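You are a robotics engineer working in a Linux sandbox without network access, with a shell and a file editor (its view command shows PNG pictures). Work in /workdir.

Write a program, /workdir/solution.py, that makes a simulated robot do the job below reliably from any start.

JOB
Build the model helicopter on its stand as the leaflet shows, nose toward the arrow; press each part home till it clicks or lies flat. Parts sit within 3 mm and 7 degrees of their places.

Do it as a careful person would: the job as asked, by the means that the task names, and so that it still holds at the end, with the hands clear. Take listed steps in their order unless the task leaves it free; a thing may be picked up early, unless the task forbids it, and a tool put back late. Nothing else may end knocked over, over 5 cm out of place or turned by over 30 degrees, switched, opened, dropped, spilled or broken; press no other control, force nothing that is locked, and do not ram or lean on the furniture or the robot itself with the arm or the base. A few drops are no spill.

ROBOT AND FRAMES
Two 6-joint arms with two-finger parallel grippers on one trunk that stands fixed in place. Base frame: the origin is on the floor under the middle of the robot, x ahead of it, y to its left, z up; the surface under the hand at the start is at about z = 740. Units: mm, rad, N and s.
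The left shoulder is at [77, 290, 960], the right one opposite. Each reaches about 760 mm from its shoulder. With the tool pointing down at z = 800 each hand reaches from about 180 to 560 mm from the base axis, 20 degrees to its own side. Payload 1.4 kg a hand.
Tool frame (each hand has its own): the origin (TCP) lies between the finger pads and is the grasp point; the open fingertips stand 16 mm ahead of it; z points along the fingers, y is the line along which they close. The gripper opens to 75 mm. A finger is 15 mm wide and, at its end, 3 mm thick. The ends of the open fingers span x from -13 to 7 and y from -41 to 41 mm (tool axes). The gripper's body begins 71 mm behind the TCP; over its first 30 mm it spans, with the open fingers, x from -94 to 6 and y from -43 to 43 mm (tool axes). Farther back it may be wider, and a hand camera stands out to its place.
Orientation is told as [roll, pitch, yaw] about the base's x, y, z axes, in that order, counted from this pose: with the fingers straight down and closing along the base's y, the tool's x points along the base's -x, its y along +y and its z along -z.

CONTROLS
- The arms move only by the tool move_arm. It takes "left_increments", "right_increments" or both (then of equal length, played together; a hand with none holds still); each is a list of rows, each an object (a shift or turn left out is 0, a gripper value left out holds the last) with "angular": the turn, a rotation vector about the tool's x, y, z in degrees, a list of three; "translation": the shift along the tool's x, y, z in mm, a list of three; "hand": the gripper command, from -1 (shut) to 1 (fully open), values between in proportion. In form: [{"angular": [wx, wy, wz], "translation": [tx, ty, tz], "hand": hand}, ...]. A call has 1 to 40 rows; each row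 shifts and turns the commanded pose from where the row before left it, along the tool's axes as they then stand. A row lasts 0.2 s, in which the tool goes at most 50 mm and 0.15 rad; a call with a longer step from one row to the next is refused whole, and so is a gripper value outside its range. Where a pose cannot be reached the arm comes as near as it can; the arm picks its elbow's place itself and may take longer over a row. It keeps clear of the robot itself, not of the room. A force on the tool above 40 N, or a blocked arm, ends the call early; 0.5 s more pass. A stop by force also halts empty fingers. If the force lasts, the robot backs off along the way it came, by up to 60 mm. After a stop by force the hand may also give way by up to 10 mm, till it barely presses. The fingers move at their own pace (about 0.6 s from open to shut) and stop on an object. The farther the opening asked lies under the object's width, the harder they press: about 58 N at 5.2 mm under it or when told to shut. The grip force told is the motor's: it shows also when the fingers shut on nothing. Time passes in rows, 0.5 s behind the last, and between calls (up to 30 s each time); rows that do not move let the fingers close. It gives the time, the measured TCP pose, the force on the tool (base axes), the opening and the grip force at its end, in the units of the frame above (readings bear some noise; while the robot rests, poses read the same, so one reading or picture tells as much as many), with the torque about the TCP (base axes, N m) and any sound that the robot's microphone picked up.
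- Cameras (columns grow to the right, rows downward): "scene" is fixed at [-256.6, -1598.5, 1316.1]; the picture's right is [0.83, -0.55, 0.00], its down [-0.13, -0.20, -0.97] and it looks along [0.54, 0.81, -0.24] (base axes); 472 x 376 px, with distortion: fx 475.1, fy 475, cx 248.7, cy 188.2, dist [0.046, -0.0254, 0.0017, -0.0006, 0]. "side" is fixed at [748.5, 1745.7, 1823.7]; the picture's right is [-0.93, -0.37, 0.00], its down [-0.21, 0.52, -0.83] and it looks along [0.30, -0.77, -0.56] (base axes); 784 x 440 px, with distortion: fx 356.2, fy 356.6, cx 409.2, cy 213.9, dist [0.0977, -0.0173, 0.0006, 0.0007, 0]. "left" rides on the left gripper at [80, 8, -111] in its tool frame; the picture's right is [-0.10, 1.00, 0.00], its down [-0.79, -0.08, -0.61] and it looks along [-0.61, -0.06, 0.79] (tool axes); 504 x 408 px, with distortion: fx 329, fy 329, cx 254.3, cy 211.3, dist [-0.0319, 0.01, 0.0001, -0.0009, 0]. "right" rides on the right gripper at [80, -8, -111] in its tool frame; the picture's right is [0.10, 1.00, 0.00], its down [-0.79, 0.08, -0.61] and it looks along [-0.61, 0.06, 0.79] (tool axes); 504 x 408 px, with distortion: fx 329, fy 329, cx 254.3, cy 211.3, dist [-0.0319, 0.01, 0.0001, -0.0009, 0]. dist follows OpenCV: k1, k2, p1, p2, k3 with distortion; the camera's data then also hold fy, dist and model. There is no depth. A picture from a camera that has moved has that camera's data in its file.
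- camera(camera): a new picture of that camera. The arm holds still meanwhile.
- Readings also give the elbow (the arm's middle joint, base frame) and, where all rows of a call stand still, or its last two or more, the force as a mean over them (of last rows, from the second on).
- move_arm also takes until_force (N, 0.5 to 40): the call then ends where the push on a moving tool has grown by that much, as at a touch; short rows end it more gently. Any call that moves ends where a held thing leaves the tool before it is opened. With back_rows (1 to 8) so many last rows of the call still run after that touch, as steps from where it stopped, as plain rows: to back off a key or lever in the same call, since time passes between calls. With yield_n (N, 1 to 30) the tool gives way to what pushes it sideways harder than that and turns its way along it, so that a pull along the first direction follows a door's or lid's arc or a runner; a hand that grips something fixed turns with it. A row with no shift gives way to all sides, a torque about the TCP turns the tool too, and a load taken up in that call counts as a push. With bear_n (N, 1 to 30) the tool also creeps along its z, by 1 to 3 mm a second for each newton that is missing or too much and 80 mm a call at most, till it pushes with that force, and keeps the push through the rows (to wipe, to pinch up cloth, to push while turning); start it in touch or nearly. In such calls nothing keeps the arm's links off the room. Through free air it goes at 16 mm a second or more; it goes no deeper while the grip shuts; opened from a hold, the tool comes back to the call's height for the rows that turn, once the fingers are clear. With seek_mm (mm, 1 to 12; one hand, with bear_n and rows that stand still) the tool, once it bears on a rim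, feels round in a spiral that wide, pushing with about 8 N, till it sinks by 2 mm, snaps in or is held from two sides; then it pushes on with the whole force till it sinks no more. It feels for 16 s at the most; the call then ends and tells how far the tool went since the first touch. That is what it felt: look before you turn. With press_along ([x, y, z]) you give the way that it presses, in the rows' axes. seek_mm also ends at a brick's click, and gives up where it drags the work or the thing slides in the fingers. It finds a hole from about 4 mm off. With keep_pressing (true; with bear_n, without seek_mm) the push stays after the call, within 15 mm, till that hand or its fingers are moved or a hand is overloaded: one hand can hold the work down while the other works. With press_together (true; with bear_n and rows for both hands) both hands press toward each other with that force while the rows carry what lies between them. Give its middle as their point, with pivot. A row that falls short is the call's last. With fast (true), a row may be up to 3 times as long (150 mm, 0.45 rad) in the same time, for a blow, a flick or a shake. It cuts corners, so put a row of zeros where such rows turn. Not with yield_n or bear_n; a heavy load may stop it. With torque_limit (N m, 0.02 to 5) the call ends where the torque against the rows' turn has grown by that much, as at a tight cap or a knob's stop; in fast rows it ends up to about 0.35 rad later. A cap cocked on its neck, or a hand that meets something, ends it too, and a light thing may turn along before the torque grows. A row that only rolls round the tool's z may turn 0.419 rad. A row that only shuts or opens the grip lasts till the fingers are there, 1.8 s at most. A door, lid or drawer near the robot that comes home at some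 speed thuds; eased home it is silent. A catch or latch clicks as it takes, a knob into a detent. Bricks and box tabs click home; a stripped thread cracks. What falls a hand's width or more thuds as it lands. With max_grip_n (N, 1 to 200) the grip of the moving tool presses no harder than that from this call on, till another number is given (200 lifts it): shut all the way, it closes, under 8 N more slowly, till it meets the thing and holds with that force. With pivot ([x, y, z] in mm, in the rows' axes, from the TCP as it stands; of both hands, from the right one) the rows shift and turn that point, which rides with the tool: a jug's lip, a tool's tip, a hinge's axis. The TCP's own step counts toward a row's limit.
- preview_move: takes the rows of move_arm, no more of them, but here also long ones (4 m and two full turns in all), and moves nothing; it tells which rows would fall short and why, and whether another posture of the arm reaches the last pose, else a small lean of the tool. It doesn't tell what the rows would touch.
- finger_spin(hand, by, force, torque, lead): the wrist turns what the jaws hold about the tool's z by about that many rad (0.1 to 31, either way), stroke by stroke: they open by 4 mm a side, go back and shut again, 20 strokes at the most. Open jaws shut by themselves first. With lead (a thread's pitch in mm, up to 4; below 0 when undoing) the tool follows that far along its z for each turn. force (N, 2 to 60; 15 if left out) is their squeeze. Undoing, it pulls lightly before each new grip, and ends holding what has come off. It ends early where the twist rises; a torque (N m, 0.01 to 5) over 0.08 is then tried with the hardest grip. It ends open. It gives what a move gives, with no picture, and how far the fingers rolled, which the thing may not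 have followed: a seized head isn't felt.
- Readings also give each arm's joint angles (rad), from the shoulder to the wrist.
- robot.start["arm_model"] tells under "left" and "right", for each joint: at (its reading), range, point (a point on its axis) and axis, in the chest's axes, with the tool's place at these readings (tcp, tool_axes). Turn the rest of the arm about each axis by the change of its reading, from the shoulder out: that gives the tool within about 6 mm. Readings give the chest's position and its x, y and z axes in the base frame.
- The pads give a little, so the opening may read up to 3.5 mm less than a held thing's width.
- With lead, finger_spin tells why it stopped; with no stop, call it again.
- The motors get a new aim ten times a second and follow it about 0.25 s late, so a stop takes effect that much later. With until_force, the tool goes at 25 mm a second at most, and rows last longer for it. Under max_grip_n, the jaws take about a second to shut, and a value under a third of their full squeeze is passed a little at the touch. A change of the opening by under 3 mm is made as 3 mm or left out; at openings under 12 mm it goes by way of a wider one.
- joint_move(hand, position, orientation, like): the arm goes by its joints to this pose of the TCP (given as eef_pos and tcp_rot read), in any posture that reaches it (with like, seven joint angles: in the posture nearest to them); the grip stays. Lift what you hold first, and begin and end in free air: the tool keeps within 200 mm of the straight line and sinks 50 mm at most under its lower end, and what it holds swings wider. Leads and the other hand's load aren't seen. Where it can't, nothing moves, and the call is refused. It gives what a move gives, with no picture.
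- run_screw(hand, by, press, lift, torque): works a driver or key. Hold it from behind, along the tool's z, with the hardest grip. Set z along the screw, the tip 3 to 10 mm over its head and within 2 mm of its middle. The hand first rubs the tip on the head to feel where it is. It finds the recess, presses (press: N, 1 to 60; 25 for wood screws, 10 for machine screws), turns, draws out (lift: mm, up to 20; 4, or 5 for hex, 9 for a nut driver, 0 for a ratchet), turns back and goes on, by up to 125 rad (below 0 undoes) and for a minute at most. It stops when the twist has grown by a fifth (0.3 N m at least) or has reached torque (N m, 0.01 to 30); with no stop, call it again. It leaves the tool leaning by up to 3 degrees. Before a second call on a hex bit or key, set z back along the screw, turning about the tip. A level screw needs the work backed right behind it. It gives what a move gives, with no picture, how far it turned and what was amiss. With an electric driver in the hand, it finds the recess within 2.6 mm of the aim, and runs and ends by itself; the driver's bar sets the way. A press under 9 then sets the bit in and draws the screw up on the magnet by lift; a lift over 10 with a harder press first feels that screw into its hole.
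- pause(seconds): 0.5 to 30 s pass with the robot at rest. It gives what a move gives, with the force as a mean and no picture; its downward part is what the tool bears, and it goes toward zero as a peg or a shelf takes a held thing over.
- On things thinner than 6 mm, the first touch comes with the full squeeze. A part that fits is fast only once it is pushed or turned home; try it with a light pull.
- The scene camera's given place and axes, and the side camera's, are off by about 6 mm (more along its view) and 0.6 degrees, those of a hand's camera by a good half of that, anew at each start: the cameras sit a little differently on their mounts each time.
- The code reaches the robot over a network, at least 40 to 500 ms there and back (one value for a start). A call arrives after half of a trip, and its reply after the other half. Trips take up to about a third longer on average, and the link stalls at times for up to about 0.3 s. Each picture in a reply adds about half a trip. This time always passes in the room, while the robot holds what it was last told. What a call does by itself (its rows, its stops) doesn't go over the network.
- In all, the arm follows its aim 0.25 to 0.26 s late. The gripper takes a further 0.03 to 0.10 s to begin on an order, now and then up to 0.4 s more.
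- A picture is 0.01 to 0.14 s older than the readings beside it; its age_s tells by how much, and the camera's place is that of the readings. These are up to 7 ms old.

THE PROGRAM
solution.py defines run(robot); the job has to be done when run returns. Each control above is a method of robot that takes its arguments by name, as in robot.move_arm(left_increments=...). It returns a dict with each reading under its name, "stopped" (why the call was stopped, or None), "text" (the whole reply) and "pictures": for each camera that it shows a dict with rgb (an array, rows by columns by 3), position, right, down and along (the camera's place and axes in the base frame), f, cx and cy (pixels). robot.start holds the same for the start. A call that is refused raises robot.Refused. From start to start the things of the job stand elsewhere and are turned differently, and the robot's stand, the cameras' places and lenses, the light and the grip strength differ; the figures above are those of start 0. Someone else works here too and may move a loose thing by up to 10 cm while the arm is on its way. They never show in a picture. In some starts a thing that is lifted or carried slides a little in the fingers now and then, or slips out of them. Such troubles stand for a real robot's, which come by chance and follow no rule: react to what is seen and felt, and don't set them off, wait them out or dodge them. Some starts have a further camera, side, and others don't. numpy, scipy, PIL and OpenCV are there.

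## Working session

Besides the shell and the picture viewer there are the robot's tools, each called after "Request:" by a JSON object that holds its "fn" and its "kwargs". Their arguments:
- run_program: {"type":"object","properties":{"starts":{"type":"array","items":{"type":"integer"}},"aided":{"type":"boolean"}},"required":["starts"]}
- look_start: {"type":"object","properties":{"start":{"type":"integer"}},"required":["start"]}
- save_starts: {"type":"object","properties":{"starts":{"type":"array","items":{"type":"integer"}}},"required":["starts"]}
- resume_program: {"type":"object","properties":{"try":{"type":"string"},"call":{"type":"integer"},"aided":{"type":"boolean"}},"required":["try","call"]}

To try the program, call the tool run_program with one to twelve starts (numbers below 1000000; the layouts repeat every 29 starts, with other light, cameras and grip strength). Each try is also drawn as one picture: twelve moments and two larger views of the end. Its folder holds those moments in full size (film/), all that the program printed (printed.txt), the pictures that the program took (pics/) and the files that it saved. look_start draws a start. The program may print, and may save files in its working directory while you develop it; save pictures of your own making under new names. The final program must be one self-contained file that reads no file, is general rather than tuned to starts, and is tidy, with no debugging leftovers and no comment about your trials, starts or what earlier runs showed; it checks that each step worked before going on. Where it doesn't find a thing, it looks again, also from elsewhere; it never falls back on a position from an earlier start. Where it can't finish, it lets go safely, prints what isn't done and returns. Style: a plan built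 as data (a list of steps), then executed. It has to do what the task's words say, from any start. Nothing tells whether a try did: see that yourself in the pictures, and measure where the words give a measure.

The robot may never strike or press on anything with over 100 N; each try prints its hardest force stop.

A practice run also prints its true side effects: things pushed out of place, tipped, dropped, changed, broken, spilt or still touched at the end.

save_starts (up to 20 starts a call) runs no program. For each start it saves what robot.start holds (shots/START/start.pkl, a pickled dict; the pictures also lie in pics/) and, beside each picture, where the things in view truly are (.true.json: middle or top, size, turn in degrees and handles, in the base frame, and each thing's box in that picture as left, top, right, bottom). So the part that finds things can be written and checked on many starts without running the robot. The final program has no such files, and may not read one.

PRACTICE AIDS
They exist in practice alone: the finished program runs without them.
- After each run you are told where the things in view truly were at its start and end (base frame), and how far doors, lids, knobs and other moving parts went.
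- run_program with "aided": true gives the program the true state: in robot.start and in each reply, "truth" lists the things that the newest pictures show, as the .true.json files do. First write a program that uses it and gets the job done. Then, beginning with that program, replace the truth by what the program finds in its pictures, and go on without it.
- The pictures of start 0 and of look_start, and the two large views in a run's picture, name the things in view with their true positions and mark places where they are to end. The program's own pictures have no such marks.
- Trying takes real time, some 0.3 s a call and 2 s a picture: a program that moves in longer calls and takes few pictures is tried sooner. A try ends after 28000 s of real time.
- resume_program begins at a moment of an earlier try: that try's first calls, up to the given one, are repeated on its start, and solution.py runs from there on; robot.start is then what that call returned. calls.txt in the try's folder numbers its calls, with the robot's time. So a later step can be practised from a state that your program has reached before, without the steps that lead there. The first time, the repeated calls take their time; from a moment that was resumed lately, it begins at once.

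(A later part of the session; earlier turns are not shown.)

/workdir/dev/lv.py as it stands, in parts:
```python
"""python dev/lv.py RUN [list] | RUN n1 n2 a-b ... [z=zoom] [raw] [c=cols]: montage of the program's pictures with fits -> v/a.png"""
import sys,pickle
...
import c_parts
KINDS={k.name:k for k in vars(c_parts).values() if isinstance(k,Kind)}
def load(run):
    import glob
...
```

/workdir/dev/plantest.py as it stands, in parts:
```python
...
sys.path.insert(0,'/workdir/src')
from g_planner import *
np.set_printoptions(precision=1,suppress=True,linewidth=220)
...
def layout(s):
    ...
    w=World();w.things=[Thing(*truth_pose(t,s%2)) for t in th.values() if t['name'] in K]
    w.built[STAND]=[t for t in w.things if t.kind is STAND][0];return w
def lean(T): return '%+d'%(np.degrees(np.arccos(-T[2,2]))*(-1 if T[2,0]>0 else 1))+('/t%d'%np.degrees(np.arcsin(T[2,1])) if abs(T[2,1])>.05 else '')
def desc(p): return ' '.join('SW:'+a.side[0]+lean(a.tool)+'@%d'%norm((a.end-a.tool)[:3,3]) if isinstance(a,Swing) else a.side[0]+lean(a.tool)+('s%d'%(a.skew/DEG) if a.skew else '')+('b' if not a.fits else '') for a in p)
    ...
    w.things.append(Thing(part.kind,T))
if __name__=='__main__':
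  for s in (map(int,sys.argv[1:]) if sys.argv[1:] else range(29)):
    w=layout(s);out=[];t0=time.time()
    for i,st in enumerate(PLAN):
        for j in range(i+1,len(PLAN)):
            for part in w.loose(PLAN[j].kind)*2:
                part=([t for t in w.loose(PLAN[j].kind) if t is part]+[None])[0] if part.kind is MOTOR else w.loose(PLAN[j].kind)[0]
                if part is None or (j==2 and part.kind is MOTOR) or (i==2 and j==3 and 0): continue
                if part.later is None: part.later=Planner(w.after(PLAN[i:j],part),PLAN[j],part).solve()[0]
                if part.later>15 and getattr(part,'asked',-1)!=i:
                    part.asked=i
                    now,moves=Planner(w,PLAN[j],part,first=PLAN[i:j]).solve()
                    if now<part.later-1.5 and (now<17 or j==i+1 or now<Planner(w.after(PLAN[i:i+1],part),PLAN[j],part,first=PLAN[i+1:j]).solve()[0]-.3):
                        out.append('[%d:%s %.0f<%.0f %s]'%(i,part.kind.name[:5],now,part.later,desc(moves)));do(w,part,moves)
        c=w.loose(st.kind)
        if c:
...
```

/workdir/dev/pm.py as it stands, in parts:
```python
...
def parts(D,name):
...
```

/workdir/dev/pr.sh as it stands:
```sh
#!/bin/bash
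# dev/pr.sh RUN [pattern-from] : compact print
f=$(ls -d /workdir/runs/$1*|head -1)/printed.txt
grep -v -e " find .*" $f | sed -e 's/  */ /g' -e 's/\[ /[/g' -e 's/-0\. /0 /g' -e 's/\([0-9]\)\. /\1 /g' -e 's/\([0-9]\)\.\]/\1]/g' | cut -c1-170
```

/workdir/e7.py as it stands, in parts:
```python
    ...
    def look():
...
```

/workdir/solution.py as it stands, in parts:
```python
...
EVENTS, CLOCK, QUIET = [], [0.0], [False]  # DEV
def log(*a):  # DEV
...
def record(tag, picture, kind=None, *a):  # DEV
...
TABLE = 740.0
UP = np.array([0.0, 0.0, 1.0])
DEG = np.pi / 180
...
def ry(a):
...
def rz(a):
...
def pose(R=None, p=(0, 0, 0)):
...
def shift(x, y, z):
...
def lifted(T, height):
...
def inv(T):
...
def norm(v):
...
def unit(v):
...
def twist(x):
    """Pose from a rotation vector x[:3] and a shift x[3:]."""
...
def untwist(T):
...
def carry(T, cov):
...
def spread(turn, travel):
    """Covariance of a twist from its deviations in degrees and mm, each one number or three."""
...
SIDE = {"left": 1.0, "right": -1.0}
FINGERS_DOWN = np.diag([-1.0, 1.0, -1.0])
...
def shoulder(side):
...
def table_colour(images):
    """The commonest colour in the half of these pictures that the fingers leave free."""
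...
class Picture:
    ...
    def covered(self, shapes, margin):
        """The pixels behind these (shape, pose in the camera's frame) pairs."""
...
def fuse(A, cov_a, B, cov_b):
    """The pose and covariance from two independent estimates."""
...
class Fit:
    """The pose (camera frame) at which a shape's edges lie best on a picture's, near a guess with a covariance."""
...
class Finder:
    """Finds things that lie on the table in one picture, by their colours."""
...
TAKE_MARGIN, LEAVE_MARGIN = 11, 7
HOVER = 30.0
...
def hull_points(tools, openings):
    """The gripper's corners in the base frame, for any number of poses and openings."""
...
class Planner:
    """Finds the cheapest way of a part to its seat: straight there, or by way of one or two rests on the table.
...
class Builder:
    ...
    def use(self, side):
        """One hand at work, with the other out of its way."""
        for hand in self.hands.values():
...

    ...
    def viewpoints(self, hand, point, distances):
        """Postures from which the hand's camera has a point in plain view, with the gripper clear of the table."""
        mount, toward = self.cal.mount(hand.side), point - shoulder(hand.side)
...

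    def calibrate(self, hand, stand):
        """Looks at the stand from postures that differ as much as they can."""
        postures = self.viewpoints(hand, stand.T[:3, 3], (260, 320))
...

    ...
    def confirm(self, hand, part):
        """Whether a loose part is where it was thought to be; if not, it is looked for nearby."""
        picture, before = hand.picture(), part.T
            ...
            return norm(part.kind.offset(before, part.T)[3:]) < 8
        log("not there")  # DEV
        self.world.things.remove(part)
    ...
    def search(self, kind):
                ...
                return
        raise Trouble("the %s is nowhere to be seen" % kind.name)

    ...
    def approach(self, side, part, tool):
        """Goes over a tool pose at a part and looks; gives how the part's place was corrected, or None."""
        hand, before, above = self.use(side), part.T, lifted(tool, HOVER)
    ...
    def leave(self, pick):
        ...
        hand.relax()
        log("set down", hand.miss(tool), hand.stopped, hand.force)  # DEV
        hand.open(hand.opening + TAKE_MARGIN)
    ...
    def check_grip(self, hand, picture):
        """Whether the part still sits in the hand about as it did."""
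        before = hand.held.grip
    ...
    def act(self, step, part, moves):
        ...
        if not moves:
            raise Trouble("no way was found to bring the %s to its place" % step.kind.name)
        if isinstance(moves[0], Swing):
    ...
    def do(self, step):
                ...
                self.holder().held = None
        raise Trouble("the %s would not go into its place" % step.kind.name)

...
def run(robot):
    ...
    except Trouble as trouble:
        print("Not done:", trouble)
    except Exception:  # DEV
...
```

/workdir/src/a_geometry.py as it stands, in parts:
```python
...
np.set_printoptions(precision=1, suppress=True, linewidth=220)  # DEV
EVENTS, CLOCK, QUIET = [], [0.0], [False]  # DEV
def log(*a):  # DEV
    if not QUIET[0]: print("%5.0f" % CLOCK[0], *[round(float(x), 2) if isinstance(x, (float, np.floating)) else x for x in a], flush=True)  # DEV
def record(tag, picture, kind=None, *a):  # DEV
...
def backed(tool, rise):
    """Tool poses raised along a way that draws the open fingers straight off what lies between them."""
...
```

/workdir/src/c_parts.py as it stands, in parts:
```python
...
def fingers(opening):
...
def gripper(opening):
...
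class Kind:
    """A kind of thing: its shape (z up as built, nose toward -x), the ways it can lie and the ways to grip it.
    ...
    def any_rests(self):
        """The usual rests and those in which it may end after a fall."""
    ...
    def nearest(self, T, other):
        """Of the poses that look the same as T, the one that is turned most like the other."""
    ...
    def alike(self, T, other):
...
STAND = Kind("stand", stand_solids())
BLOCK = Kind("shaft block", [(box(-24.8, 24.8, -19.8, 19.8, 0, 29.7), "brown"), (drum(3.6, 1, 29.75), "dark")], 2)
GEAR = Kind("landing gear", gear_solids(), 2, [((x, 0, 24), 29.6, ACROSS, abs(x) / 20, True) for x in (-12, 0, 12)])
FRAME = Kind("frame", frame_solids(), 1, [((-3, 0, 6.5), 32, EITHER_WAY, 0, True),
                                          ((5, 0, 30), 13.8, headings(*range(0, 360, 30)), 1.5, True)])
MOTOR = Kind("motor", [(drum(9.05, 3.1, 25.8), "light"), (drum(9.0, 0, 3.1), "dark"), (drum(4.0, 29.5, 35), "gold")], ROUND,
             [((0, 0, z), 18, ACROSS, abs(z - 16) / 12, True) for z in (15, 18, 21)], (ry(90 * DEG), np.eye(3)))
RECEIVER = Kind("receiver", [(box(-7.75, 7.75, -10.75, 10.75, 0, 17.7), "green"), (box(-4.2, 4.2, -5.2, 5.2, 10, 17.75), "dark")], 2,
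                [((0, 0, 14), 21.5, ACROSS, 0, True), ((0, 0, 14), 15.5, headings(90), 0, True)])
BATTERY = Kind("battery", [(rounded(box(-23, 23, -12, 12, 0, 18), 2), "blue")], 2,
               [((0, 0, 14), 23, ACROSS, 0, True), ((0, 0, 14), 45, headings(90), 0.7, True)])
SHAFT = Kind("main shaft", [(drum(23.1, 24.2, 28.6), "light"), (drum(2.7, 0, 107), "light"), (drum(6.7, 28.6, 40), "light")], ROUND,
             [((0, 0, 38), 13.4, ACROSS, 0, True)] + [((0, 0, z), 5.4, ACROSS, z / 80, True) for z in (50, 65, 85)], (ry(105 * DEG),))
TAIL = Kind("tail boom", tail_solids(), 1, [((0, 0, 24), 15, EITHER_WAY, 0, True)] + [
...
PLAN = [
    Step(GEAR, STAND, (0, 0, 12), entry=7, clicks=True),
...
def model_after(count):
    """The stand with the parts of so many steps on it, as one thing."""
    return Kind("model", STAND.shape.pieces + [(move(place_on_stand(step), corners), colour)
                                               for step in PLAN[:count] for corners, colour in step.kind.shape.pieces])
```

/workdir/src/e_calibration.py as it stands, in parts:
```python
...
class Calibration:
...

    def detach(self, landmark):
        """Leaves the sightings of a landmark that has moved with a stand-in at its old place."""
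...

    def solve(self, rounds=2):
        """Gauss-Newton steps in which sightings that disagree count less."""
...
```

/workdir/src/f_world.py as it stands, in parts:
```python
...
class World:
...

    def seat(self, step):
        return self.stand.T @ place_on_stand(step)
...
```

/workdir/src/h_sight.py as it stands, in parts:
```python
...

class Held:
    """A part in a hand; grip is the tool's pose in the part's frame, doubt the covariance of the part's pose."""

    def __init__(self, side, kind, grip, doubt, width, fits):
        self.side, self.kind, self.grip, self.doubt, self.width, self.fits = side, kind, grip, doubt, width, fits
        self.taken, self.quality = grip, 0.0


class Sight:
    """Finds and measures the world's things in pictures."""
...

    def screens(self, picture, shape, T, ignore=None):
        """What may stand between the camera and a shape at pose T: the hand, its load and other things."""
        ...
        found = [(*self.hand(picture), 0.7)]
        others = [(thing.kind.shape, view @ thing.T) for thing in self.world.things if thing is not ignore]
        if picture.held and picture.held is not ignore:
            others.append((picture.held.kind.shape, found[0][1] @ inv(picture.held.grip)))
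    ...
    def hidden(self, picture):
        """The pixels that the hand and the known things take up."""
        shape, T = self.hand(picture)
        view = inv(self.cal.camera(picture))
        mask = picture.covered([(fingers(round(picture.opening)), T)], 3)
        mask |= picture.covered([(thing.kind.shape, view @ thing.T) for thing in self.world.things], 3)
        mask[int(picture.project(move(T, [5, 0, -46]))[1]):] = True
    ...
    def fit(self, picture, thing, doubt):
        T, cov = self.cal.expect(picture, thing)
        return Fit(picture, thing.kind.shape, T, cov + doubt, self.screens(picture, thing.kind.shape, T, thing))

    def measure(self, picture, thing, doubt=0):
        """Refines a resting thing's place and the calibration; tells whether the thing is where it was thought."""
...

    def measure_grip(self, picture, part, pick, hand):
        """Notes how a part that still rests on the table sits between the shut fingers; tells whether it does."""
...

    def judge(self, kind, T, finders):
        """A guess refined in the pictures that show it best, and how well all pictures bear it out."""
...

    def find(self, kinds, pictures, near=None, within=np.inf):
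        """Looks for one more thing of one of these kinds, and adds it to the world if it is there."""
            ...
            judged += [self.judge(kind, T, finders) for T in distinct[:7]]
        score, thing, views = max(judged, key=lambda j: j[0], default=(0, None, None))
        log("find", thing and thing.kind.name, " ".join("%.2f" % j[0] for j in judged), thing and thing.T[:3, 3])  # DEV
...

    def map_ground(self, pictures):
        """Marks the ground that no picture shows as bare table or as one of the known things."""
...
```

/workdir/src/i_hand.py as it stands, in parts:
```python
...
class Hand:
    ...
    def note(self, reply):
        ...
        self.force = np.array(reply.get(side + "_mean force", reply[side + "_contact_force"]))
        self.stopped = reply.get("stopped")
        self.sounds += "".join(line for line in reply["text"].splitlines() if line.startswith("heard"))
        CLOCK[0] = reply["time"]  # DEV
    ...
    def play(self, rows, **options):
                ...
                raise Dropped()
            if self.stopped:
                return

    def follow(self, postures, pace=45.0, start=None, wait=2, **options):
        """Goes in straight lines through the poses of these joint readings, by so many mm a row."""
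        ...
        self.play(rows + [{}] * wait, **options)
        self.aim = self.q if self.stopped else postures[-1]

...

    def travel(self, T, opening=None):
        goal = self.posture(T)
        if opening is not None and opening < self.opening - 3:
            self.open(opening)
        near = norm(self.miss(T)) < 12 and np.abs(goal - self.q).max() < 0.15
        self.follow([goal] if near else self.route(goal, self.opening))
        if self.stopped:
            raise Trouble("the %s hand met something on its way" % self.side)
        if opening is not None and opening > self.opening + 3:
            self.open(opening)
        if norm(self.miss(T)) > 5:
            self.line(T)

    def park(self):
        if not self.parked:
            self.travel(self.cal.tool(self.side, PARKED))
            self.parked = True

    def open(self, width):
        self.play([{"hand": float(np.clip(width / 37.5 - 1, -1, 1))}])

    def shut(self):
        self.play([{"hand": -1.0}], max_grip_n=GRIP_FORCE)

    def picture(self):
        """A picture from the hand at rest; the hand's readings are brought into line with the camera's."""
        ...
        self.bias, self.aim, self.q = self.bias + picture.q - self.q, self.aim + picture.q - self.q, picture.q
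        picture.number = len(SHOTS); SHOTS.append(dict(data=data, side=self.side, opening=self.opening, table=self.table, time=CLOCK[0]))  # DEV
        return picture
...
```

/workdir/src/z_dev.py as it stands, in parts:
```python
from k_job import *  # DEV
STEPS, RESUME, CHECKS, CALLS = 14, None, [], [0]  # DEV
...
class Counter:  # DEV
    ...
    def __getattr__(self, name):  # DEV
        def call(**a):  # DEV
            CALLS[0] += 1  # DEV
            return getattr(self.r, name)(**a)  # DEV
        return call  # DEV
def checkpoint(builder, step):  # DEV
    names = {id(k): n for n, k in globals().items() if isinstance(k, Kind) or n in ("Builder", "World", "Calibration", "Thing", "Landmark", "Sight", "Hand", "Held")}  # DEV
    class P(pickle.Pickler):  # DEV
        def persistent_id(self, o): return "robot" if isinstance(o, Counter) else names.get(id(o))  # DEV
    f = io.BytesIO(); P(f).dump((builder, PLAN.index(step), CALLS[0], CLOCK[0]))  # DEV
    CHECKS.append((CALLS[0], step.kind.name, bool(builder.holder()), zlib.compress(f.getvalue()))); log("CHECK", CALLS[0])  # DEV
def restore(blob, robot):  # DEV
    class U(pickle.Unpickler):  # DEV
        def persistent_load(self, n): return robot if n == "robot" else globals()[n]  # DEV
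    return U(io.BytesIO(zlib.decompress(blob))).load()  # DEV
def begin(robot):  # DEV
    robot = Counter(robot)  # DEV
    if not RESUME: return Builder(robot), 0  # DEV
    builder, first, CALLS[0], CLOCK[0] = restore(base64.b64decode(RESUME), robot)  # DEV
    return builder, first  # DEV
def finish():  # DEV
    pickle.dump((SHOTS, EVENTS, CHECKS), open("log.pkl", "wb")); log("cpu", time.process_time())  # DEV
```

```bash
cd /workdir && python - <<'E'
def sub(f,a,b,n=1):
    s=open(f).read();assert a in s,(f,a);open(f,'w').write(s.replace(a,b,n))
def between(f,a,b,new):
    s=open(f).read();i=s.index(a);j=s.index(b,i) if b else len(s);open(f,'w').write(s[:i]+new+s[j:])
between('src/e_calibration.py','    def detach(','    def solve(','')
sub('src/f_world.py','''    def seat(self, step):''','''    def model(self):
        return [self.stand] + self.fitted

    def set_stand(self, stand):
        self.things = [stand] + self.fitted + [thing for thing in self.things if thing not in self.model() + [stand]]
        self.stand, stand.kind = stand, STAND
        for part in self.fitted:
            part.stand = stand

    def seat(self, step):''')
f='src/h_sight.py'
between(f,'class Held:','class Sight:','''class Held:
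    """A step's part in a hand; grip is the tool's pose in the part's frame, doubt the covariance of the part's pose."""

    def __init__(self, step, pick, grip, doubt, width):
        self.step, self.kind, self.side, self.fits = step, step.kind, pick.side, pick.fits
        self.grip, self.taken, self.planned, self.doubt, self.width = grip, grip, pick.grip, doubt, width


''')
sub(f,'def screens(self, picture, shape, T, ignore=None):','def screens(self, picture, shape, T, ignore):')
sub(f,'if thing is not ignore]\n        if picture.held and picture.held is not ignore:','if thing not in ignore]\n        if picture.held and picture.held not in ignore:')
sub(f,'''        mask = picture.covered([(fingers(round(picture.opening)), T)], 3)
''','''        load = [(picture.held.kind.shape, T @ inv(picture.held.grip))] if picture.held else []
        mask = picture.covered([(fingers(round(picture.opening)), T)] + load, 3)
''')
sub(f,'''        shape, T = self.hand(picture)
        view = inv(self.cal.camera(picture))
''','''        T, view = inv(self.cal.mount(picture.side)), inv(self.cal.camera(picture))
''')
sub(f,'self.screens(picture, thing.kind.shape, T, thing))\n\n    def measure(','self.screens(picture, thing.kind.shape, T, [thing]))\n\n    def measure(')
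between(f,'    def measure_grip(','    def judge(','''    def measure_grip(self, picture, step, part, pick):
        """How a part that still rests on the table sits between the shut fingers, or None if it does not."""
        if abs(picture.opening - pick.width + 1) > 3.5 + 25 * abs(pick.skew):
            return None
        mount, resting = self.cal.mount(pick.side), Landmark(part.kind.nearest(part.T, pick.part))
        T, cov = self.cal.expect(picture, resting)
        in_jaws = carry(pick.grip, spread([1.5, 4, 1.5], [2.5, 0.4, 2.5])) + on_table(resting, 20 * abs(pick.skew), 0)
        cov += on_table(resting, 1.5 + 200 * abs(pick.skew), 1.5) + spread(40 * abs(pick.tool[2, 1]) / pick.width, 0.3)
        T, cov = fuse(inv(pick.grip @ mount), in_jaws, T, cov)
        fit = Fit(picture, part.kind.shape, T, cov, self.screens(picture, part.kind.shape, T, [part]))
        record("grip", picture, part.kind, fit)  # DEV
        log("grip", untwist(inv(pick.grip) @ inv(mount @ fit.T)) / ([DEG] * 3 + [1] * 3), "q", fit.quality, int(fit.seen))  # DEV
        return Held(step, pick, inv(mount @ fit.T), fit.cov, picture.opening)

    def follow_grip(self, picture, held):
        """Brings a held part's place in the hand up to date; the turn of a small one can hardly be seen."""
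        shape, mount = held.kind.shape, self.cal.mount(held.side)
        T = inv(held.taken @ mount)
        screens = self.screens(picture, shape, T, [held])
        plays = spread([0.3, 0.7, 0.3], [0.3, 0.1, 0.3]), spread([1.5, 8, 3] if shape.radius > 25 else 0.7, [3, 0.3, 3])
        fit, slid = (Fit(picture, shape, T, held.doubt + carry(held.grip, play), screens) for play in plays)
        log("   held q", fit.quality, slid.quality, int(fit.seen), untwist(inv(held.taken) @ inv(mount @ slid.T)) / ([DEG] * 3 + [1] * 3))  # DEV
        if slid.quality > fit.quality + 0.08:
            fit, held.taken, held.doubt = slid, inv(mount @ slid.T), slid.cov
            log("slid")  # DEV
        record("held", picture, held.kind, fit)  # DEV
        held.grip = inv(mount @ fit.T)

    def fit_model(self, picture):
        """The fit of the stand with all that is on it, or None if it is not near its place; follows it if it has slid."""
        stand, shape = self.world.stand, model_after(len(self.world.fitted)).shape
        T, cov = self.cal.expect(picture, stand)
        fit = Fit(picture, shape, T, cov + on_table(stand, 1.5, 2.5), self.screens(picture, shape, T, self.world.model()))
        record("model", picture, model_after(len(self.world.fitted)), fit)  # DEV
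        log("   model", untwist(inv(T) @ fit.T) / ([DEG] * 3 + [1] * 3), "q", fit.quality, int(fit.seen))  # DEV
        if fit.quality < GOOD_FIT:
            return None
        slide = stand.freedom().T @ untwist(inv(T) @ fit.T)
        if abs(slide[0]) > 1.5 * DEG or norm(slide[1:]) > 3:
            log("stand moved")  # DEV
            self.world.set_stand(Thing(STAND, stand.T @ twist(stand.freedom() @ slide)))
            self.cal.add(picture, self.world.stand, fit)
            self.cal.solve()
        return fit

    def fit_part(self, picture, model, part, play=1.0):
        """Where this picture shows a part of the model, for the hand that took it."""
        place = inv(self.world.stand.T) @ part.T
        T, cov = model.T @ place, carry(inv(place), model.cov) + spread(play * np.array([0.4, 0.4, 1]), play * np.array([0.7, 0.7, 0.5]))
        fit = Fit(picture, part.kind.shape, T, cov, self.screens(picture, part.kind.shape, T, [part]))
        record("locate", picture, part.kind, fit)  # DEV
        log("   locate", part.kind.name, untwist(inv(T) @ fit.T) / ([DEG] * 3 + [1] * 3), "q", fit.quality, int(fit.seen))  # DEV
        return self.cal.camera(picture) @ fit.T

    def seat(self, picture, model, step):
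        """Where this picture shows a step's seat."""
        return self.fit_part(picture, model, next(part for part in self.world.model() if part.kind is step.host)) @ step.seat

''')
between(f,'    def find(self, kinds','        score, thing, views','''    def find(self, kinds, pictures, near=None, within=np.inf, tumbled=False):
        """Looks for one more thing of one of these kinds, and adds it to the world if it is there."""
        finders = [Finder(picture, self.cal.camera(picture), self.hidden(picture)) for picture in pictures]
        searches = [(kind, kind.rests, 1.0) for kind in kinds]
        searches += [(kind, kind.any_rests[len(kind.rests):], 0.85) for kind in kinds if tumbled]
        judged = []
        for kind, rests, odds in searches:
            guesses = [guess for finder in finders for guess in finder.find(kind.shape, rests, near, within)]
            guesses.sort(key=lambda guess: -guess[0])
            distinct = []
            for score, T in guesses:
                if score > max(0.3, guesses[0][0] - 0.3) and not any(kind.alike(T, other) for other in distinct):
                    distinct.append(T)
            judged += [(odds * score, *rest) for score, *rest in (self.judge(kind, T, finders) for T in distinct[:7])]
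''')
sub(f,'''    def map_ground(''','''    def find_model(self, pictures):
        """Looks for the stand with all that is on it; tells whether it is there."""
        world, things = self.world, self.world.things
        world.things = [thing for thing in things if thing not in world.model()]
        found = self.find([model_after(len(world.fitted))], pictures)
        world.things = things
        if found:
            world.set_stand(found)
        return bool(found)

    def map_ground(''')
f='src/i_hand.py'
sub(f,'''        self.stopped = reply.get("stopped")
''','''        self.stopped, self.short = reply.get("stopped"), "out of reach" in reply["text"]
''')
sub(f,'''            if self.stopped:
                return

    def follow''','''            if self.stopped or self.short:
                return

    def follow''')
sub(f,'self.aim = self.q if self.stopped else postures[-1]','self.aim = self.q if self.stopped or self.short else postures[-1]')
between(f,'    def travel(','    def park(','''    def travel(self, T, opening=None):
        """Goes through free air to a tool pose; the empty fingers take an opening."""
        goal, opening = self.posture(T), self.opening if self.held or opening is None else opening
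        if opening < self.opening - 3:
            self.open(opening)
        for near in (12, 25, 25):
            direct = norm(self.miss(T)) < near and np.abs(goal - self.q).max() < near / 80
            self.follow([goal] if direct else self.route(goal, self.opening), 20 if direct else 45)
            if self.stopped:
                raise Trouble("the %s hand met something on its way" % self.side)
            if direct or norm(self.miss(T)) < 5:
                break
        else:
            raise Trouble("the %s hand cannot reach its goal" % self.side)
        if opening > self.opening + 3:
            self.open(opening)

    def widest(self, T):
        """The widest opening, for the best view, that leaves room round the fingers at a tool pose."""
        return next((opening for opening in (75, 55, 40) if self.world.gap(gripper(opening), T, 7) >= 7
                     and hull_points(T, opening)[:, 2].min() > TABLE + 7), None)

''')
sub(f,'''        picture.number = len(SHOTS); SHOTS.append(dict(data=data,''','''        picture.number = len(SHOTS); SHOTS.append(dict(truth=self.robot.truth, data=data,''')
sub('src/z_dev.py','''            return getattr(self.r, name)(**a)  # DEV''','''            reply = getattr(self.r, name)(**a); self.truth = reply.get("truth")  # DEV
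            return reply  # DEV''')
sub('src/z_dev.py','"Sight", "Hand", "Held")}','"Sight", "Hand", "Held", "Fitted")}; names.update({id(s): i for i, s in enumerate(PLAN)})')
sub('src/z_dev.py','robot if n == "robot" else globals()[n]','robot if n == "robot" else PLAN[n] if isinstance(n, int) else globals()[n]')
sub('src/z_dev.py','def checkpoint(builder, step):','def checkpoint(builder):')
sub('src/z_dev.py','P(f).dump((builder, PLAN.index(step), CALLS[0], CLOCK[0]))','P(f).dump((builder, CALLS[0], CLOCK[0]))')
sub('src/z_dev.py','CHECKS.append((CALLS[0], step.kind.name,','CHECKS.append((CALLS[0], len(builder.world.fitted),')
sub('src/z_dev.py','return Builder(robot), 0','return Builder(robot)')
sub('src/z_dev.py','builder, first, CALLS[0]','builder, CALLS[0]')
sub('src/z_dev.py','return builder, first','return builder')
sub('dev/lv.py','''KINDS={k.name:k for k in vars(c_parts).values() if isinstance(k,Kind)}''','''KINDS={k.name:k for k in vars(c_parts).values() if isinstance(k,Kind)}
KINDS.update({'model%d'%i:model_after(i) for i in range(15)})''')
sub('src/c_parts.py','''    return Kind("model", STAND''','''    return Kind("model%d" % count, STAND''')
E
cat > src/j_fitting.py <<'E'
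from i_hand import *
# ---------------------------------------------------------------- fitting a part by feel

FLEX = 0.25  # mm that the readings sink for each newton without the part moving
TOUCH = 2.3


class Fitting:
    """One try at putting the held part into its seat."""

    def __init__(self, hand, step, seat):
        self.hand, self.step, self.seat, self.tool = hand, step, seat, seat @ hand.held.grip

    def offset(self):
        return (self.hand.T @ inv(self.hand.held.grip) - self.seat)[:3, 3]

    def height(self):
        return self.offset()[2] + FLEX * max(0, self.hand.force[2])

    def inside(self):
        return self.height() < max(self.step.entry - 4, self.step.entry / 2)

    def state(self, tag, *a):  # DEV
        x = untwist(inv(self.seat) @ self.hand.T @ inv(self.hand.held.grip))  # DEV
        log(tag, x[:3] / DEG, self.offset(), "h", self.height(), "F", self.hand.force, *a)  # DEV

    def land(self):
        """Lowers the part till it touches; tells whether it has gone in."""
        hand = self.hand
        for height in (8, 5, 2.5, -3, -6):
            hand.follow([hand.posture(lifted(self.tool, self.step.entry + height))], 3, hand.aim if height < 0 else None)
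            if height < 3: self.state("land")  # DEV
            if hand.force[2] > (1.5 if height < 0 else 2.5):
                break
        return self.inside()

    def feel(self, reach, legs=14):
        """Rubs the part lightly to and fro over the rim, in a star; tells whether it has dropped in."""
        hand, rim = self.hand, self.height()
        push, drag, bias = TOUCH, 0.8, np.zeros(3)
        start = np.arctan2(-self.offset()[1], -self.offset()[0])
        for leg in range(legs):
            spot = reach * rz(start + leg * 160 * DEG)[:, 0]
            way = unit((spot - self.offset()) * (1, 1, 0))
            hand.lean(shift(*spot) @ lifted(self.tool, rim), drag * way + bias - push * UP)
            self.state("leg", spot[:2], "drag", drag, "push", push)  # DEV
            if self.height() < rim - 2.2:
                return True
            miss = (spot - self.offset()) * (1, 1, 0)
            drag = np.clip(drag + 0.12 * miss @ way, 0, 2.5)
            bias += 0.06 * miss
            push += 0.5 * (TOUCH - hand.force[2])
        return False

    def slide(self):
        """Slides the part down as far as it goes lightly; tells whether it is past the rim."""
        hand = self.hand
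        for _ in range(6):
            before = self.height()
            if before < 2.5:
                break
            hand.follow([hand.posture(lifted(self.tool, max(before - 30, -2)))], 3, hand.aim, 3, until_force=10)
            self.state("slide")  # DEV
            if self.height() > before - 3:
                break
        return self.inside()

    def press(self):
        """Presses harder and harder; tells whether the part has clicked or, if it is not one that does, lies flat."""
        hand = self.hand
        for force in (6, 12, 17, 22, 27, 32) if self.step.clicks is not False else (6, 12):
            hand.bear(force)
            self.state("press %d" % force)  # DEV
            if hand.sounds:
                break
        hand.relax()
        self.state("relaxed")  # DEV
        return bool(hand.sounds) or not self.step.clicks and self.height() < 2.5

    def withdraw(self):
        self.hand.relax()
        self.hand.line(lifted(self.tool, self.step.entry + 13), 6)
E
cat > src/k_job.py <<'E'
from j_fitting import *
# ---------------------------------------------------------------- the job

# Tool poses from which the left hand overlooks its half of the table: x, y, z, heading and lean; the right one mirrors them.
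OVERLOOKS = [(240, 130, 980, 0, 0), (390, 110, 970, 0, 0), (490, 110, 950, -10, 12), (490, 400, 950, 10, 12),
             (390, 430, 970, 0, 0), (240, 440, 980, 0, 0)]
SEARCH_ORDER = [[FRAME], [GEAR], [CANOPY], [UPPER_ROTOR], [LOWER_ROTOR], [BLOCK, BLOCK_WITH_SHAFT], [SHAFT], [TAIL],
                [BATTERY], [FLYBAR], [MOTOR], [MOTOR], [RECEIVER], [SWASHPLATE], [SPACER]]


class Builder:
    def __init__(self, robot):
        self.world = World()
        self.cal, self.sight = self.world.cal, Sight(self.world)
        self.hands = {side: Hand(robot, side, self.world) for side in SIDE}
        self.early_moves_left = {step: 4 for step in PLAN}

    def use(self, side):
        """One hand at work, with the other out of its way."""
        for hand in self.hands.values():
            if hand.side != side:
                hand.park()
        return self.hands[side]

    def holder(self):
        return next((hand for hand in self.hands.values() if hand.held), None)

    # ---- looking round

    def overlook(self, hand, places=OVERLOOKS):
        pictures, s = [], SIDE[hand.side]
        for x, y, z, heading, lean in places:
            hand.travel(pose(rz(s * heading * DEG) @ ry(-lean * DEG) @ FINGERS_DOWN, (x, s * y, z)), 75)
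            pictures.append(hand.picture())
        return pictures

    def viewpoints(self, hand, point, distances):
        """Postures from which the hand's camera has a point in plain view, with the gripper clear of the table."""
        mount, toward = self.cal.mount(hand.side), point - shoulder(hand.side)
        sight = mount[:3, :3] @ (0, -0.25, 0.97)
        tools = []
        for heading, lean, distance in product(np.arange(-100, 101, 20), (-25, -10, 5, 20, 35), distances):
            R = rz(np.arctan2(toward[1], toward[0]) + heading * DEG) @ ry(-lean * DEG) @ FINGERS_DOWN
            tools.append(pose(R, point - R @ (mount[:3, 3] + distance * sight)))
        tools = np.array(tools)
        postures, room = self.cal.reading(hand.side, tools)
        points = hull_points(tools, 75.0)
        good = (room > 0.1) & (points[..., 2].min(1) > self.world.safe_height - 5) & (self.world.crowding(points) < 0.3)
        good &= (points[..., 0] < 640 + 0.6 * (points[..., 2] - TABLE)).all(1)
        return list(postures[good])

    def calibrate(self, hand):
        """Looks at the stand from postures that differ as much as they can."""
        postures = self.viewpoints(hand, self.world.stand.T[:3, 3], (260, 320))
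        chosen = [postures[len(postures) // 2]]
        while len(chosen) < 6:
            chosen.append(max(postures, key=lambda q: norm(np.array(chosen) - q).min()))
        for q, opening in zip(sorted(chosen, key=lambda q: q[5]), (75, 50, 26, 12, 50, 75)):
            hand.travel(self.cal.tool(hand.side, q), opening)
            picture = hand.picture()
            self.sight.learn_mount(picture)
            self.sight.measure(picture, self.world.stand)

    def survey(self):
        """Finds the stand, learns the arms' errors on it, and finds the parts."""
        pictures = []
        for side in SIDE:
            hand = self.use(side)
            own = self.overlook(hand, OVERLOOKS[::-1])
            hand.table = table_colour([picture.rgb for picture in own])
            for picture in own:
                picture.table = hand.table
            self.sight.learn_mount(own[0])
            if not self.world.stand:
                self.sight.find_model(own)
            pictures += own
        if not self.world.stand:
            raise Trouble("the stand is nowhere to be seen")
        for side in reversed(SIDE):
            self.calibrate(self.use(side))
        for kinds in SEARCH_ORDER:
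            if kinds != [SHAFT] or not self.world.loose(SHAFT):
                self.sight.find(kinds, pictures)
        self.sight.map_ground(pictures)
        self.world.safe_height = TABLE + 65

    def confirm(self, hand, part):
        """Whether a loose part is where it was thought to be; if not, it is looked for nearby."""
        picture, before = hand.picture(), part.T
        if self.sight.measure(picture, part):
            return norm(part.kind.offset(before, part.T)[3:]) < 8
        log("not there")  # DEV
        self.world.things.remove(part)
        self.sight.find([part.kind], [picture], before[:3, 3], 130, tumbled=True)
        return False

    def search(self, kind):
        """Looks over the whole table for a part."""
        pictures = []
        for side in sorted(SIDE, key=lambda side: self.hands[side].parked):
            pictures += self.overlook(self.use(side))
            if self.sight.find([kind], pictures, tumbled=True):
                return
        raise Trouble("the %s is nowhere to be seen" % kind.name)

    # ---- handling

    def approach(self, side, part, tool):
        """Goes over a tool pose at a part and looks; gives how the part's place was corrected, or None."""
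        hand, before, above = self.use(side), part.T, backed(tool, HOVER)
        hand.travel(above, hand.widest(above) or 25)
        return part.kind.nearest(part.T, before) @ inv(before) if self.confirm(hand, part) else None

    def retreat(self, hand):
        """Draws the open hand off a part and opens it wide for a look."""
        hand.line(backed(hand.T, HOVER))
        if (hand.widest(hand.T) or 0) > hand.opening + 3:
            hand.open(hand.widest(hand.T))

    def swing(self, part, swing):
        hand, correction = self.hands[swing.side], self.approach(swing.side, part, swing.tool)
        if correction is not None:
            hand.open(0)
            hand.line(lifted(correction @ swing.tool, 2), until_force=8)
            hand.home_in(correction @ swing.tool, 2, 1.5)
            hand.line(correction @ swing.end, 8, until_force=12)
            log("swung", hand.miss(correction @ swing.end), hand.stopped)  # DEV
            self.world.things.remove(part)
            self.retreat(hand)
            self.sight.find([part.kind], [hand.picture()], part.T[:3, 3], 100)

    def take(self, step, part, pick):
        hand, correction = self.hands[pick.side], self.approach(pick.side, part, pick.tool)
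        if correction is None:
            return
        tool = correction @ pick.tool
        hand.open(pick.opening)
        hand.home_in(backed(tool, HOVER), 1.5, 6)
        hand.line(tool, until_force=12)
        log("down", hand.miss(tool), hand.stopped, hand.force)  # DEV
        if norm(hand.miss(tool)) < 6:
            hand.home_in(tool, 1.2, 1.2)
            hand.shut()
            log("shut", hand.miss(tool), "width", hand.opening, pick.width, hand.force)  # DEV
            hand.held = self.sight.measure_grip(hand.picture(), step, part, pick)
        if not hand.held:
            self.world.mishaps.append((part.kind, pick.grip))
            hand.open(pick.opening)
            self.retreat(hand)
            self.confirm(hand, part)
            return
        self.world.things.remove(part)
        sunk = self.world.gap(part.kind.shape, part.T, 1) < 0
        hand.line(lifted(hand.T, HOVER + 15 * sunk))

    def check_grip(self, hand, picture):
        """Whether the part still sits in the hand about as it did."""
        before = hand.held.grip
        if hand.opening < hand.held.width - 4.5:
            raise Dropped()
        self.sight.follow_grip(picture, hand.held)
        change = hand.held.kind.offset(inv(before), inv(hand.held.grip))
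        return norm(change[:3]) < 6 * DEG and norm(change[3:]) < 4

    def leave(self, pick):
        """Puts the held part down on the table."""
        hand = self.hands[pick.side]
        hand.travel(lifted(pick.tool, 20))
        if not self.check_grip(hand, hand.picture()):
            return
        part, tool = Thing(hand.held.kind, pick.part), pick.part @ hand.held.grip
        hand.line(lifted(tool, 6))
        for depth in (2, 5, 8):
            hand.follow([hand.posture(lifted(tool, -depth))], 3, hand.aim, 3)
            if hand.force[2] > 1.5:
                break
        hand.relax()
        log("set down", depth, hand.miss(tool), hand.stopped, hand.force)  # DEV
        hand.release(TAKE_MARGIN)
        self.world.things.append(part)
        self.retreat(hand)
        self.confirm(hand, part)

    def seat(self, step, pick):
        """Tries a few times to put the held part into its seat; if that fails, it has to be taken anew."""
        hand = self.hands[pick.side]
        hand.travel(lifted(pick.tool, step.entry + 12))
        for reach in (2.5, 3, 4, 5):
            picture, hand.sounds = hand.picture(), ""
            if not self.check_grip(hand, picture):
                return
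            model = self.sight.fit_model(picture)
            if not model:
                self.sight.find_model(self.overlook(hand))
                return
            seat = step.kind.nearest(self.sight.seat(picture, model, step), pick.part)
            if norm((seat - pick.part)[:3, 3]) > 10:
                return
            fitting = Fitting(hand, step, seat)
            if (fitting.land() or fitting.feel(reach)) and fitting.slide() and fitting.press():
                hand.release(LEAVE_MARGIN)
                self.world.build(step)
                self.retreat(hand)
                picture = hand.picture()
                model = self.sight.fit_model(picture)
                if model: log("RESULT", step.kind.name, step.kind.offset(self.sight.seat(picture, model, step), self.sight.fit_part(picture, model, self.world.fitted[-1], 4)) / ([DEG] * 3 + [1] * 3))  # DEV
                return
            fitting.withdraw()
        self.world.mishaps.append((step.kind, hand.held.planned))
        hand.held.fits = False

    # ---- the steps

    def early_moves(self):
        """A later step's part that the growing model would shut in, with the moves that fetch it in time."""
        world = self.world
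        for step in PLAN[len(world.fitted) + 1:]:
            first = world.steps_before(step)
            if not self.early_moves_left[step] or any(other.kind is step.kind for other in PLAN[PLAN.index(step) + 1:]):
                continue
            for part in world.loose(step.kind):
                if part.later is None:
                    part.later = Planner(world.after(first, part), step, part).solve()[0]
                if part.later > 15:
                    cost, moves = Planner(world, step, part).solve()
                    if cost < part.later - 1.5 and (cost < 17 or len(first) == 1
                                                    or cost < Planner(world.after(first[:1], part), step, part).solve()[0] - 0.3):
                        self.early_moves_left[step] -= 1
                        return step, part, moves

    def next_moves(self, step):
        """What to do next on the way to this step's end: a step, its loose part if none is held, and the moves."""
        if self.holder():
            held = self.holder().held
            return held.step, None, Planner(self.world, held.step, held=held).solve()[1]
        if not self.world.loose(step.kind):
            self.search(step.kind)
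        ways = ((*Planner(self.world, step, part).solve(), part) for part in self.world.loose(step.kind))
        return self.early_moves() or (step, *min(ways, key=lambda way: way[0])[:0:-1])

    def act(self, step, part, moves):
        """Makes the first of the moves."""
        log("==", step.kind.name, describe(moves))  # DEV
        if not moves:
            raise Trouble("no way was found to bring the %s to its place" % step.kind.name)
        if isinstance(moves[0], Swing):
            self.swing(part, moves[0])
        elif part:
            self.take(step, part, moves[0])
        elif moves[0].station.seat:
            self.seat(step, moves[0])
        else:
            self.leave(moves[0])

    def do(self, step):
        """Works till the step's part is home."""
        troubles = 0
        for _ in range(30):
            if not self.world.steps_before(step) and len(self.world.fitted) > PLAN.index(step):
                return
            checkpoint(self)  # DEV
            try:
                self.act(*self.next_moves(step))
            except Dropped:
                log("DROPPED")  # DEV
                self.holder().held = None
            except Trouble as trouble:
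                log("TROUBLE", trouble)  # DEV
                troubles += 1
                if troubles > 1:
                    raise
        raise Trouble("the %s would not go into its place" % step.kind.name)

    def stand_clear(self):
        for hand in sorted(self.hands.values(), key=lambda hand: hand.parked):
            hand.park()


def describe(moves):  # DEV
    lean = lambda T: '%+d' % (np.degrees(np.arccos(-T[2, 2])) * (-1 if T[2, 0] > 0 else 1)) + ('/t%d' % np.degrees(np.arcsin(T[2, 1])) if abs(T[2, 1]) > .05 else '')  # DEV
    return ' '.join('SW:' + a.side[0] + lean(a.tool) if isinstance(a, Swing) else a.side[0] + lean(a.tool) + ('s%d' % (a.skew / DEG) if a.skew else '') + 'w%d' % a.width for a in moves)  # DEV


def run(robot):
    builder = begin(robot)  # DEV
    try:
        if not RESUME:  # DEV
            builder.survey()
        for step in PLAN[:STEPS]:
            builder.do(step)
        builder.stand_clear()
    except Trouble as trouble:
        print("Not done:", trouble)
    except Exception:  # DEV
        import traceback; traceback.print_exc(file=__import__("sys").stdout)  # DEV
    finish()  # DEV
E
python - <<'E'
f='/workdir/src/i_hand.py';s=open(f).read()
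s=s.replace('''    def picture(self):''','''    def release(self, margin):
        self.held = None
        self.open(self.opening + margin)

    def picture(self):''');open(f,'w').write(s)
f='/workdir/src/k_job.py';s=open(f).read()
s=s.replace("if not self.world.steps_before(step) and len(self.world.fitted) > PLAN.index(step):","if step in PLAN[:len(self.world.fitted)]:");open(f,'w').write(s)
E
python build.py && python -m pyflakes solution.py 2>&1 | head
```

```text
1958 lines
python3.13: No module named pyflakes
```

```bash
cd /workdir && cat > dev/names.py <<'E'
"""undefined / unused names in solution.py"""
import ast,builtins,symtable,re
s=open('/workdir/solution.py').read();top=symtable.symtable(s,'s','exec')
defined={x.get_name() for x in top.get_symbols() if x.is_assigned() or x.is_imported() or x.is_namespace()}|set(dir(builtins))
def walk(t):
    for x in t.get_symbols():
        if x.is_global() and x.is_referenced() and x.get_name() not in defined: print('undefined',x.get_name(),'in',t.get_name())
        if t.get_type()=='function' and x.is_local() and not x.is_referenced() and not x.get_name().startswith(('_','.')) and x.get_name()!='self' and not any(x.get_name() in c.get_frees() for c in t.get_children() if c.get_type()=='function'): print('unused',x.get_name(),'in',t.get_name())
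    for c in t.get_children(): walk(c)
walk(top)
T=ast.parse(s);got={n.attr for n in ast.walk(T) if isinstance(n,ast.Attribute) and isinstance(n.ctx,ast.Load)}
put={n.attr for n in ast.walk(T) if isinstance(n,ast.Attribute) and isinstance(n.ctx,ast.Store)}|{n.name for n in ast.walk(T) if isinstance(n,(ast.FunctionDef,ast.ClassDef))}
used={n.id for n in ast.walk(T) if isinstance(n,ast.Name) and isinstance(n.ctx,ast.Load)}
print('never read:',sorted((put|{x.get_name() for x in top.get_symbols()})-got-used-{'__init__','run'}))
import numpy as np,cv2,scipy.ndimage as nd
from scipy.spatial.transform import Rotation
known=set().union(*map(dir,(np,cv2,nd,np.ndarray,np.linalg,np.random,np.random.Generator,list,dict,str,set,Rotation,np.minimum)))
print('never set:',sorted(got-put-known))
E
python dev/names.py
python - <<'E'
s=open('/workdir/dev/plantest.py').read()
s=s.replace('from g_planner import *','from k_job import *')
s=s.replace("w.built[STAND]=[t for t in w.things if t.kind is STAND][0];return w","w.set_stand([t for t in w.things if t.kind is STAND][0]);return w")
a=s.index("if __name__")
s=s[:a]+'''if __name__=='__main__':
  for s in (map(int,sys.argv[1:]) if sys.argv[1:] else range(29)):
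    w=layout(s);out=[];t0=time.time();b=Builder.__new__(Builder);b.world=w;b.early_moves_left={st:4 for st in PLAN}
    for i,st in enumerate(PLAN):
        while (e:=b.early_moves()):
            out.append('[%d:%s %.0f %s]'%(i,e[1].kind.name[:5],e[1].later,desc(e[2])));do(w,*e[1:])
        c=w.loose(st.kind)
        if c:
            (cost,p),part=min(((Planner(w,st,x).solve(),x) for x in c),key=lambda a:a[0][0])
            if cost>(12 if st.kind not in(MOTOR,SHAFT,TAIL) else 16): out.append('%s %.0f(%s)'%(st.kind.name[:5],cost,desc(p)))
            w.things.remove(part)
        else: out.append(st.kind.name[:5]+'?')
        w.build(st)
    print(s,'%ds'%(time.time()-t0),'; '.join(out),flush=True)
'''
open('/workdir/dev/plantest.py','w').write(s)
E
export OMP_NUM_THREADS=1; (timeout 280 python dev/plantest.py 0 1 2 3 4 > /tmp/p1 2>&1 & timeout 280 python dev/plantest.py 5 6 7 8 9 > /tmp/p2 2>&1; wait); cat /tmp/p1 /tmp/p2
```

```text
unused y0 in box
unused y1 in box
unused z0 in box
unused z1 in box
unused r in drum
unused z0 in drum
unused z1 in drum
unused x in drum
unused corners in plate
unused thickness in plate
unused weights in looks
unused dice in looks
unused opening in both_fingers
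unused proud in skin
unused c in skin
unused s in skin
unused pitch in rotor_solids
unused outline in rotor_solids
unused wide in __init__
unused around in polish
unused centre in polish
unused kind in loose
unused spare in after
unused keep in after
unused cost in __init__
unused base in __init__
unused view in screens
unused view in hidden
unused near in find
unused within in find
unused tumbled in find
unused rests in find
unused odds in find
unused place in route
unused robot in __init__
unused robot in restore
never read: ['_', '__getattr__', 'number', 'persistent_id', 'persistent_load']
never set: ['BytesIO', 'Pickler', 'Unpickler', 'b64decode', 'decompress', 'equations', 'getvalue', 'move_arm', 'neighbors', 'pause', 'print_exc', 'process_time', 'simplices', 'stdout', 'volume']
0 6s 
1 7s space?
2 10s 
3 9s 
4 13s 
5 22s [1:motor inf r+40s33 r+40 l-40 l+50]; [1:upper 23 SW:r+45/t-44@147 r+45 r+45 r+19 r+19]; lower 14(SW:l-35/t-33@172 l+45 l+45)
6 50s lower 13(SW:l-29/t-28@102 l+40 l+40); upper 15(SW:r+35/t-34@88 r+45 r+45)
7 10s 
8 13s motor 17(r+40s-18 r+40 l+45 l-45)
9 6s 
```

```bash
cd /workdir && python - <<'E'
def sub(f,a,b,n=1):
    s=open(f).read();assert a in s,(f,a);open(f,'w').write(s.replace(a,b,n))
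sub('src/a_geometry.py','for x in a], flush=True)  # DEV','for x in a], flush=True, file=OUT[0])  # DEV')
sub('src/a_geometry.py','EVENTS, CLOCK, QUIET = [], [0.0], [False]','EVENTS, CLOCK, QUIET, OUT = [], [0.0], [False], [None]')
sub('src/z_dev.py','    robot = Counter(robot)  # DEV','    robot = Counter(robot); OUT[0] = open("log.txt", "w")  # DEV')
sub('src/z_dev.py','log("cpu", time.process_time())','print("cpu %.0f, time %.0f, calls %d, pictures %d" % (time.process_time(), CLOCK[0], CALLS[0], len(SHOTS)))')
sub('dev/pr.sh','printed.txt','log.txt')
sub('dev/names.py',"        if t.get_type()=='function' and","        if 0 and")
E
python build.py
```

```text
1958 lines
```

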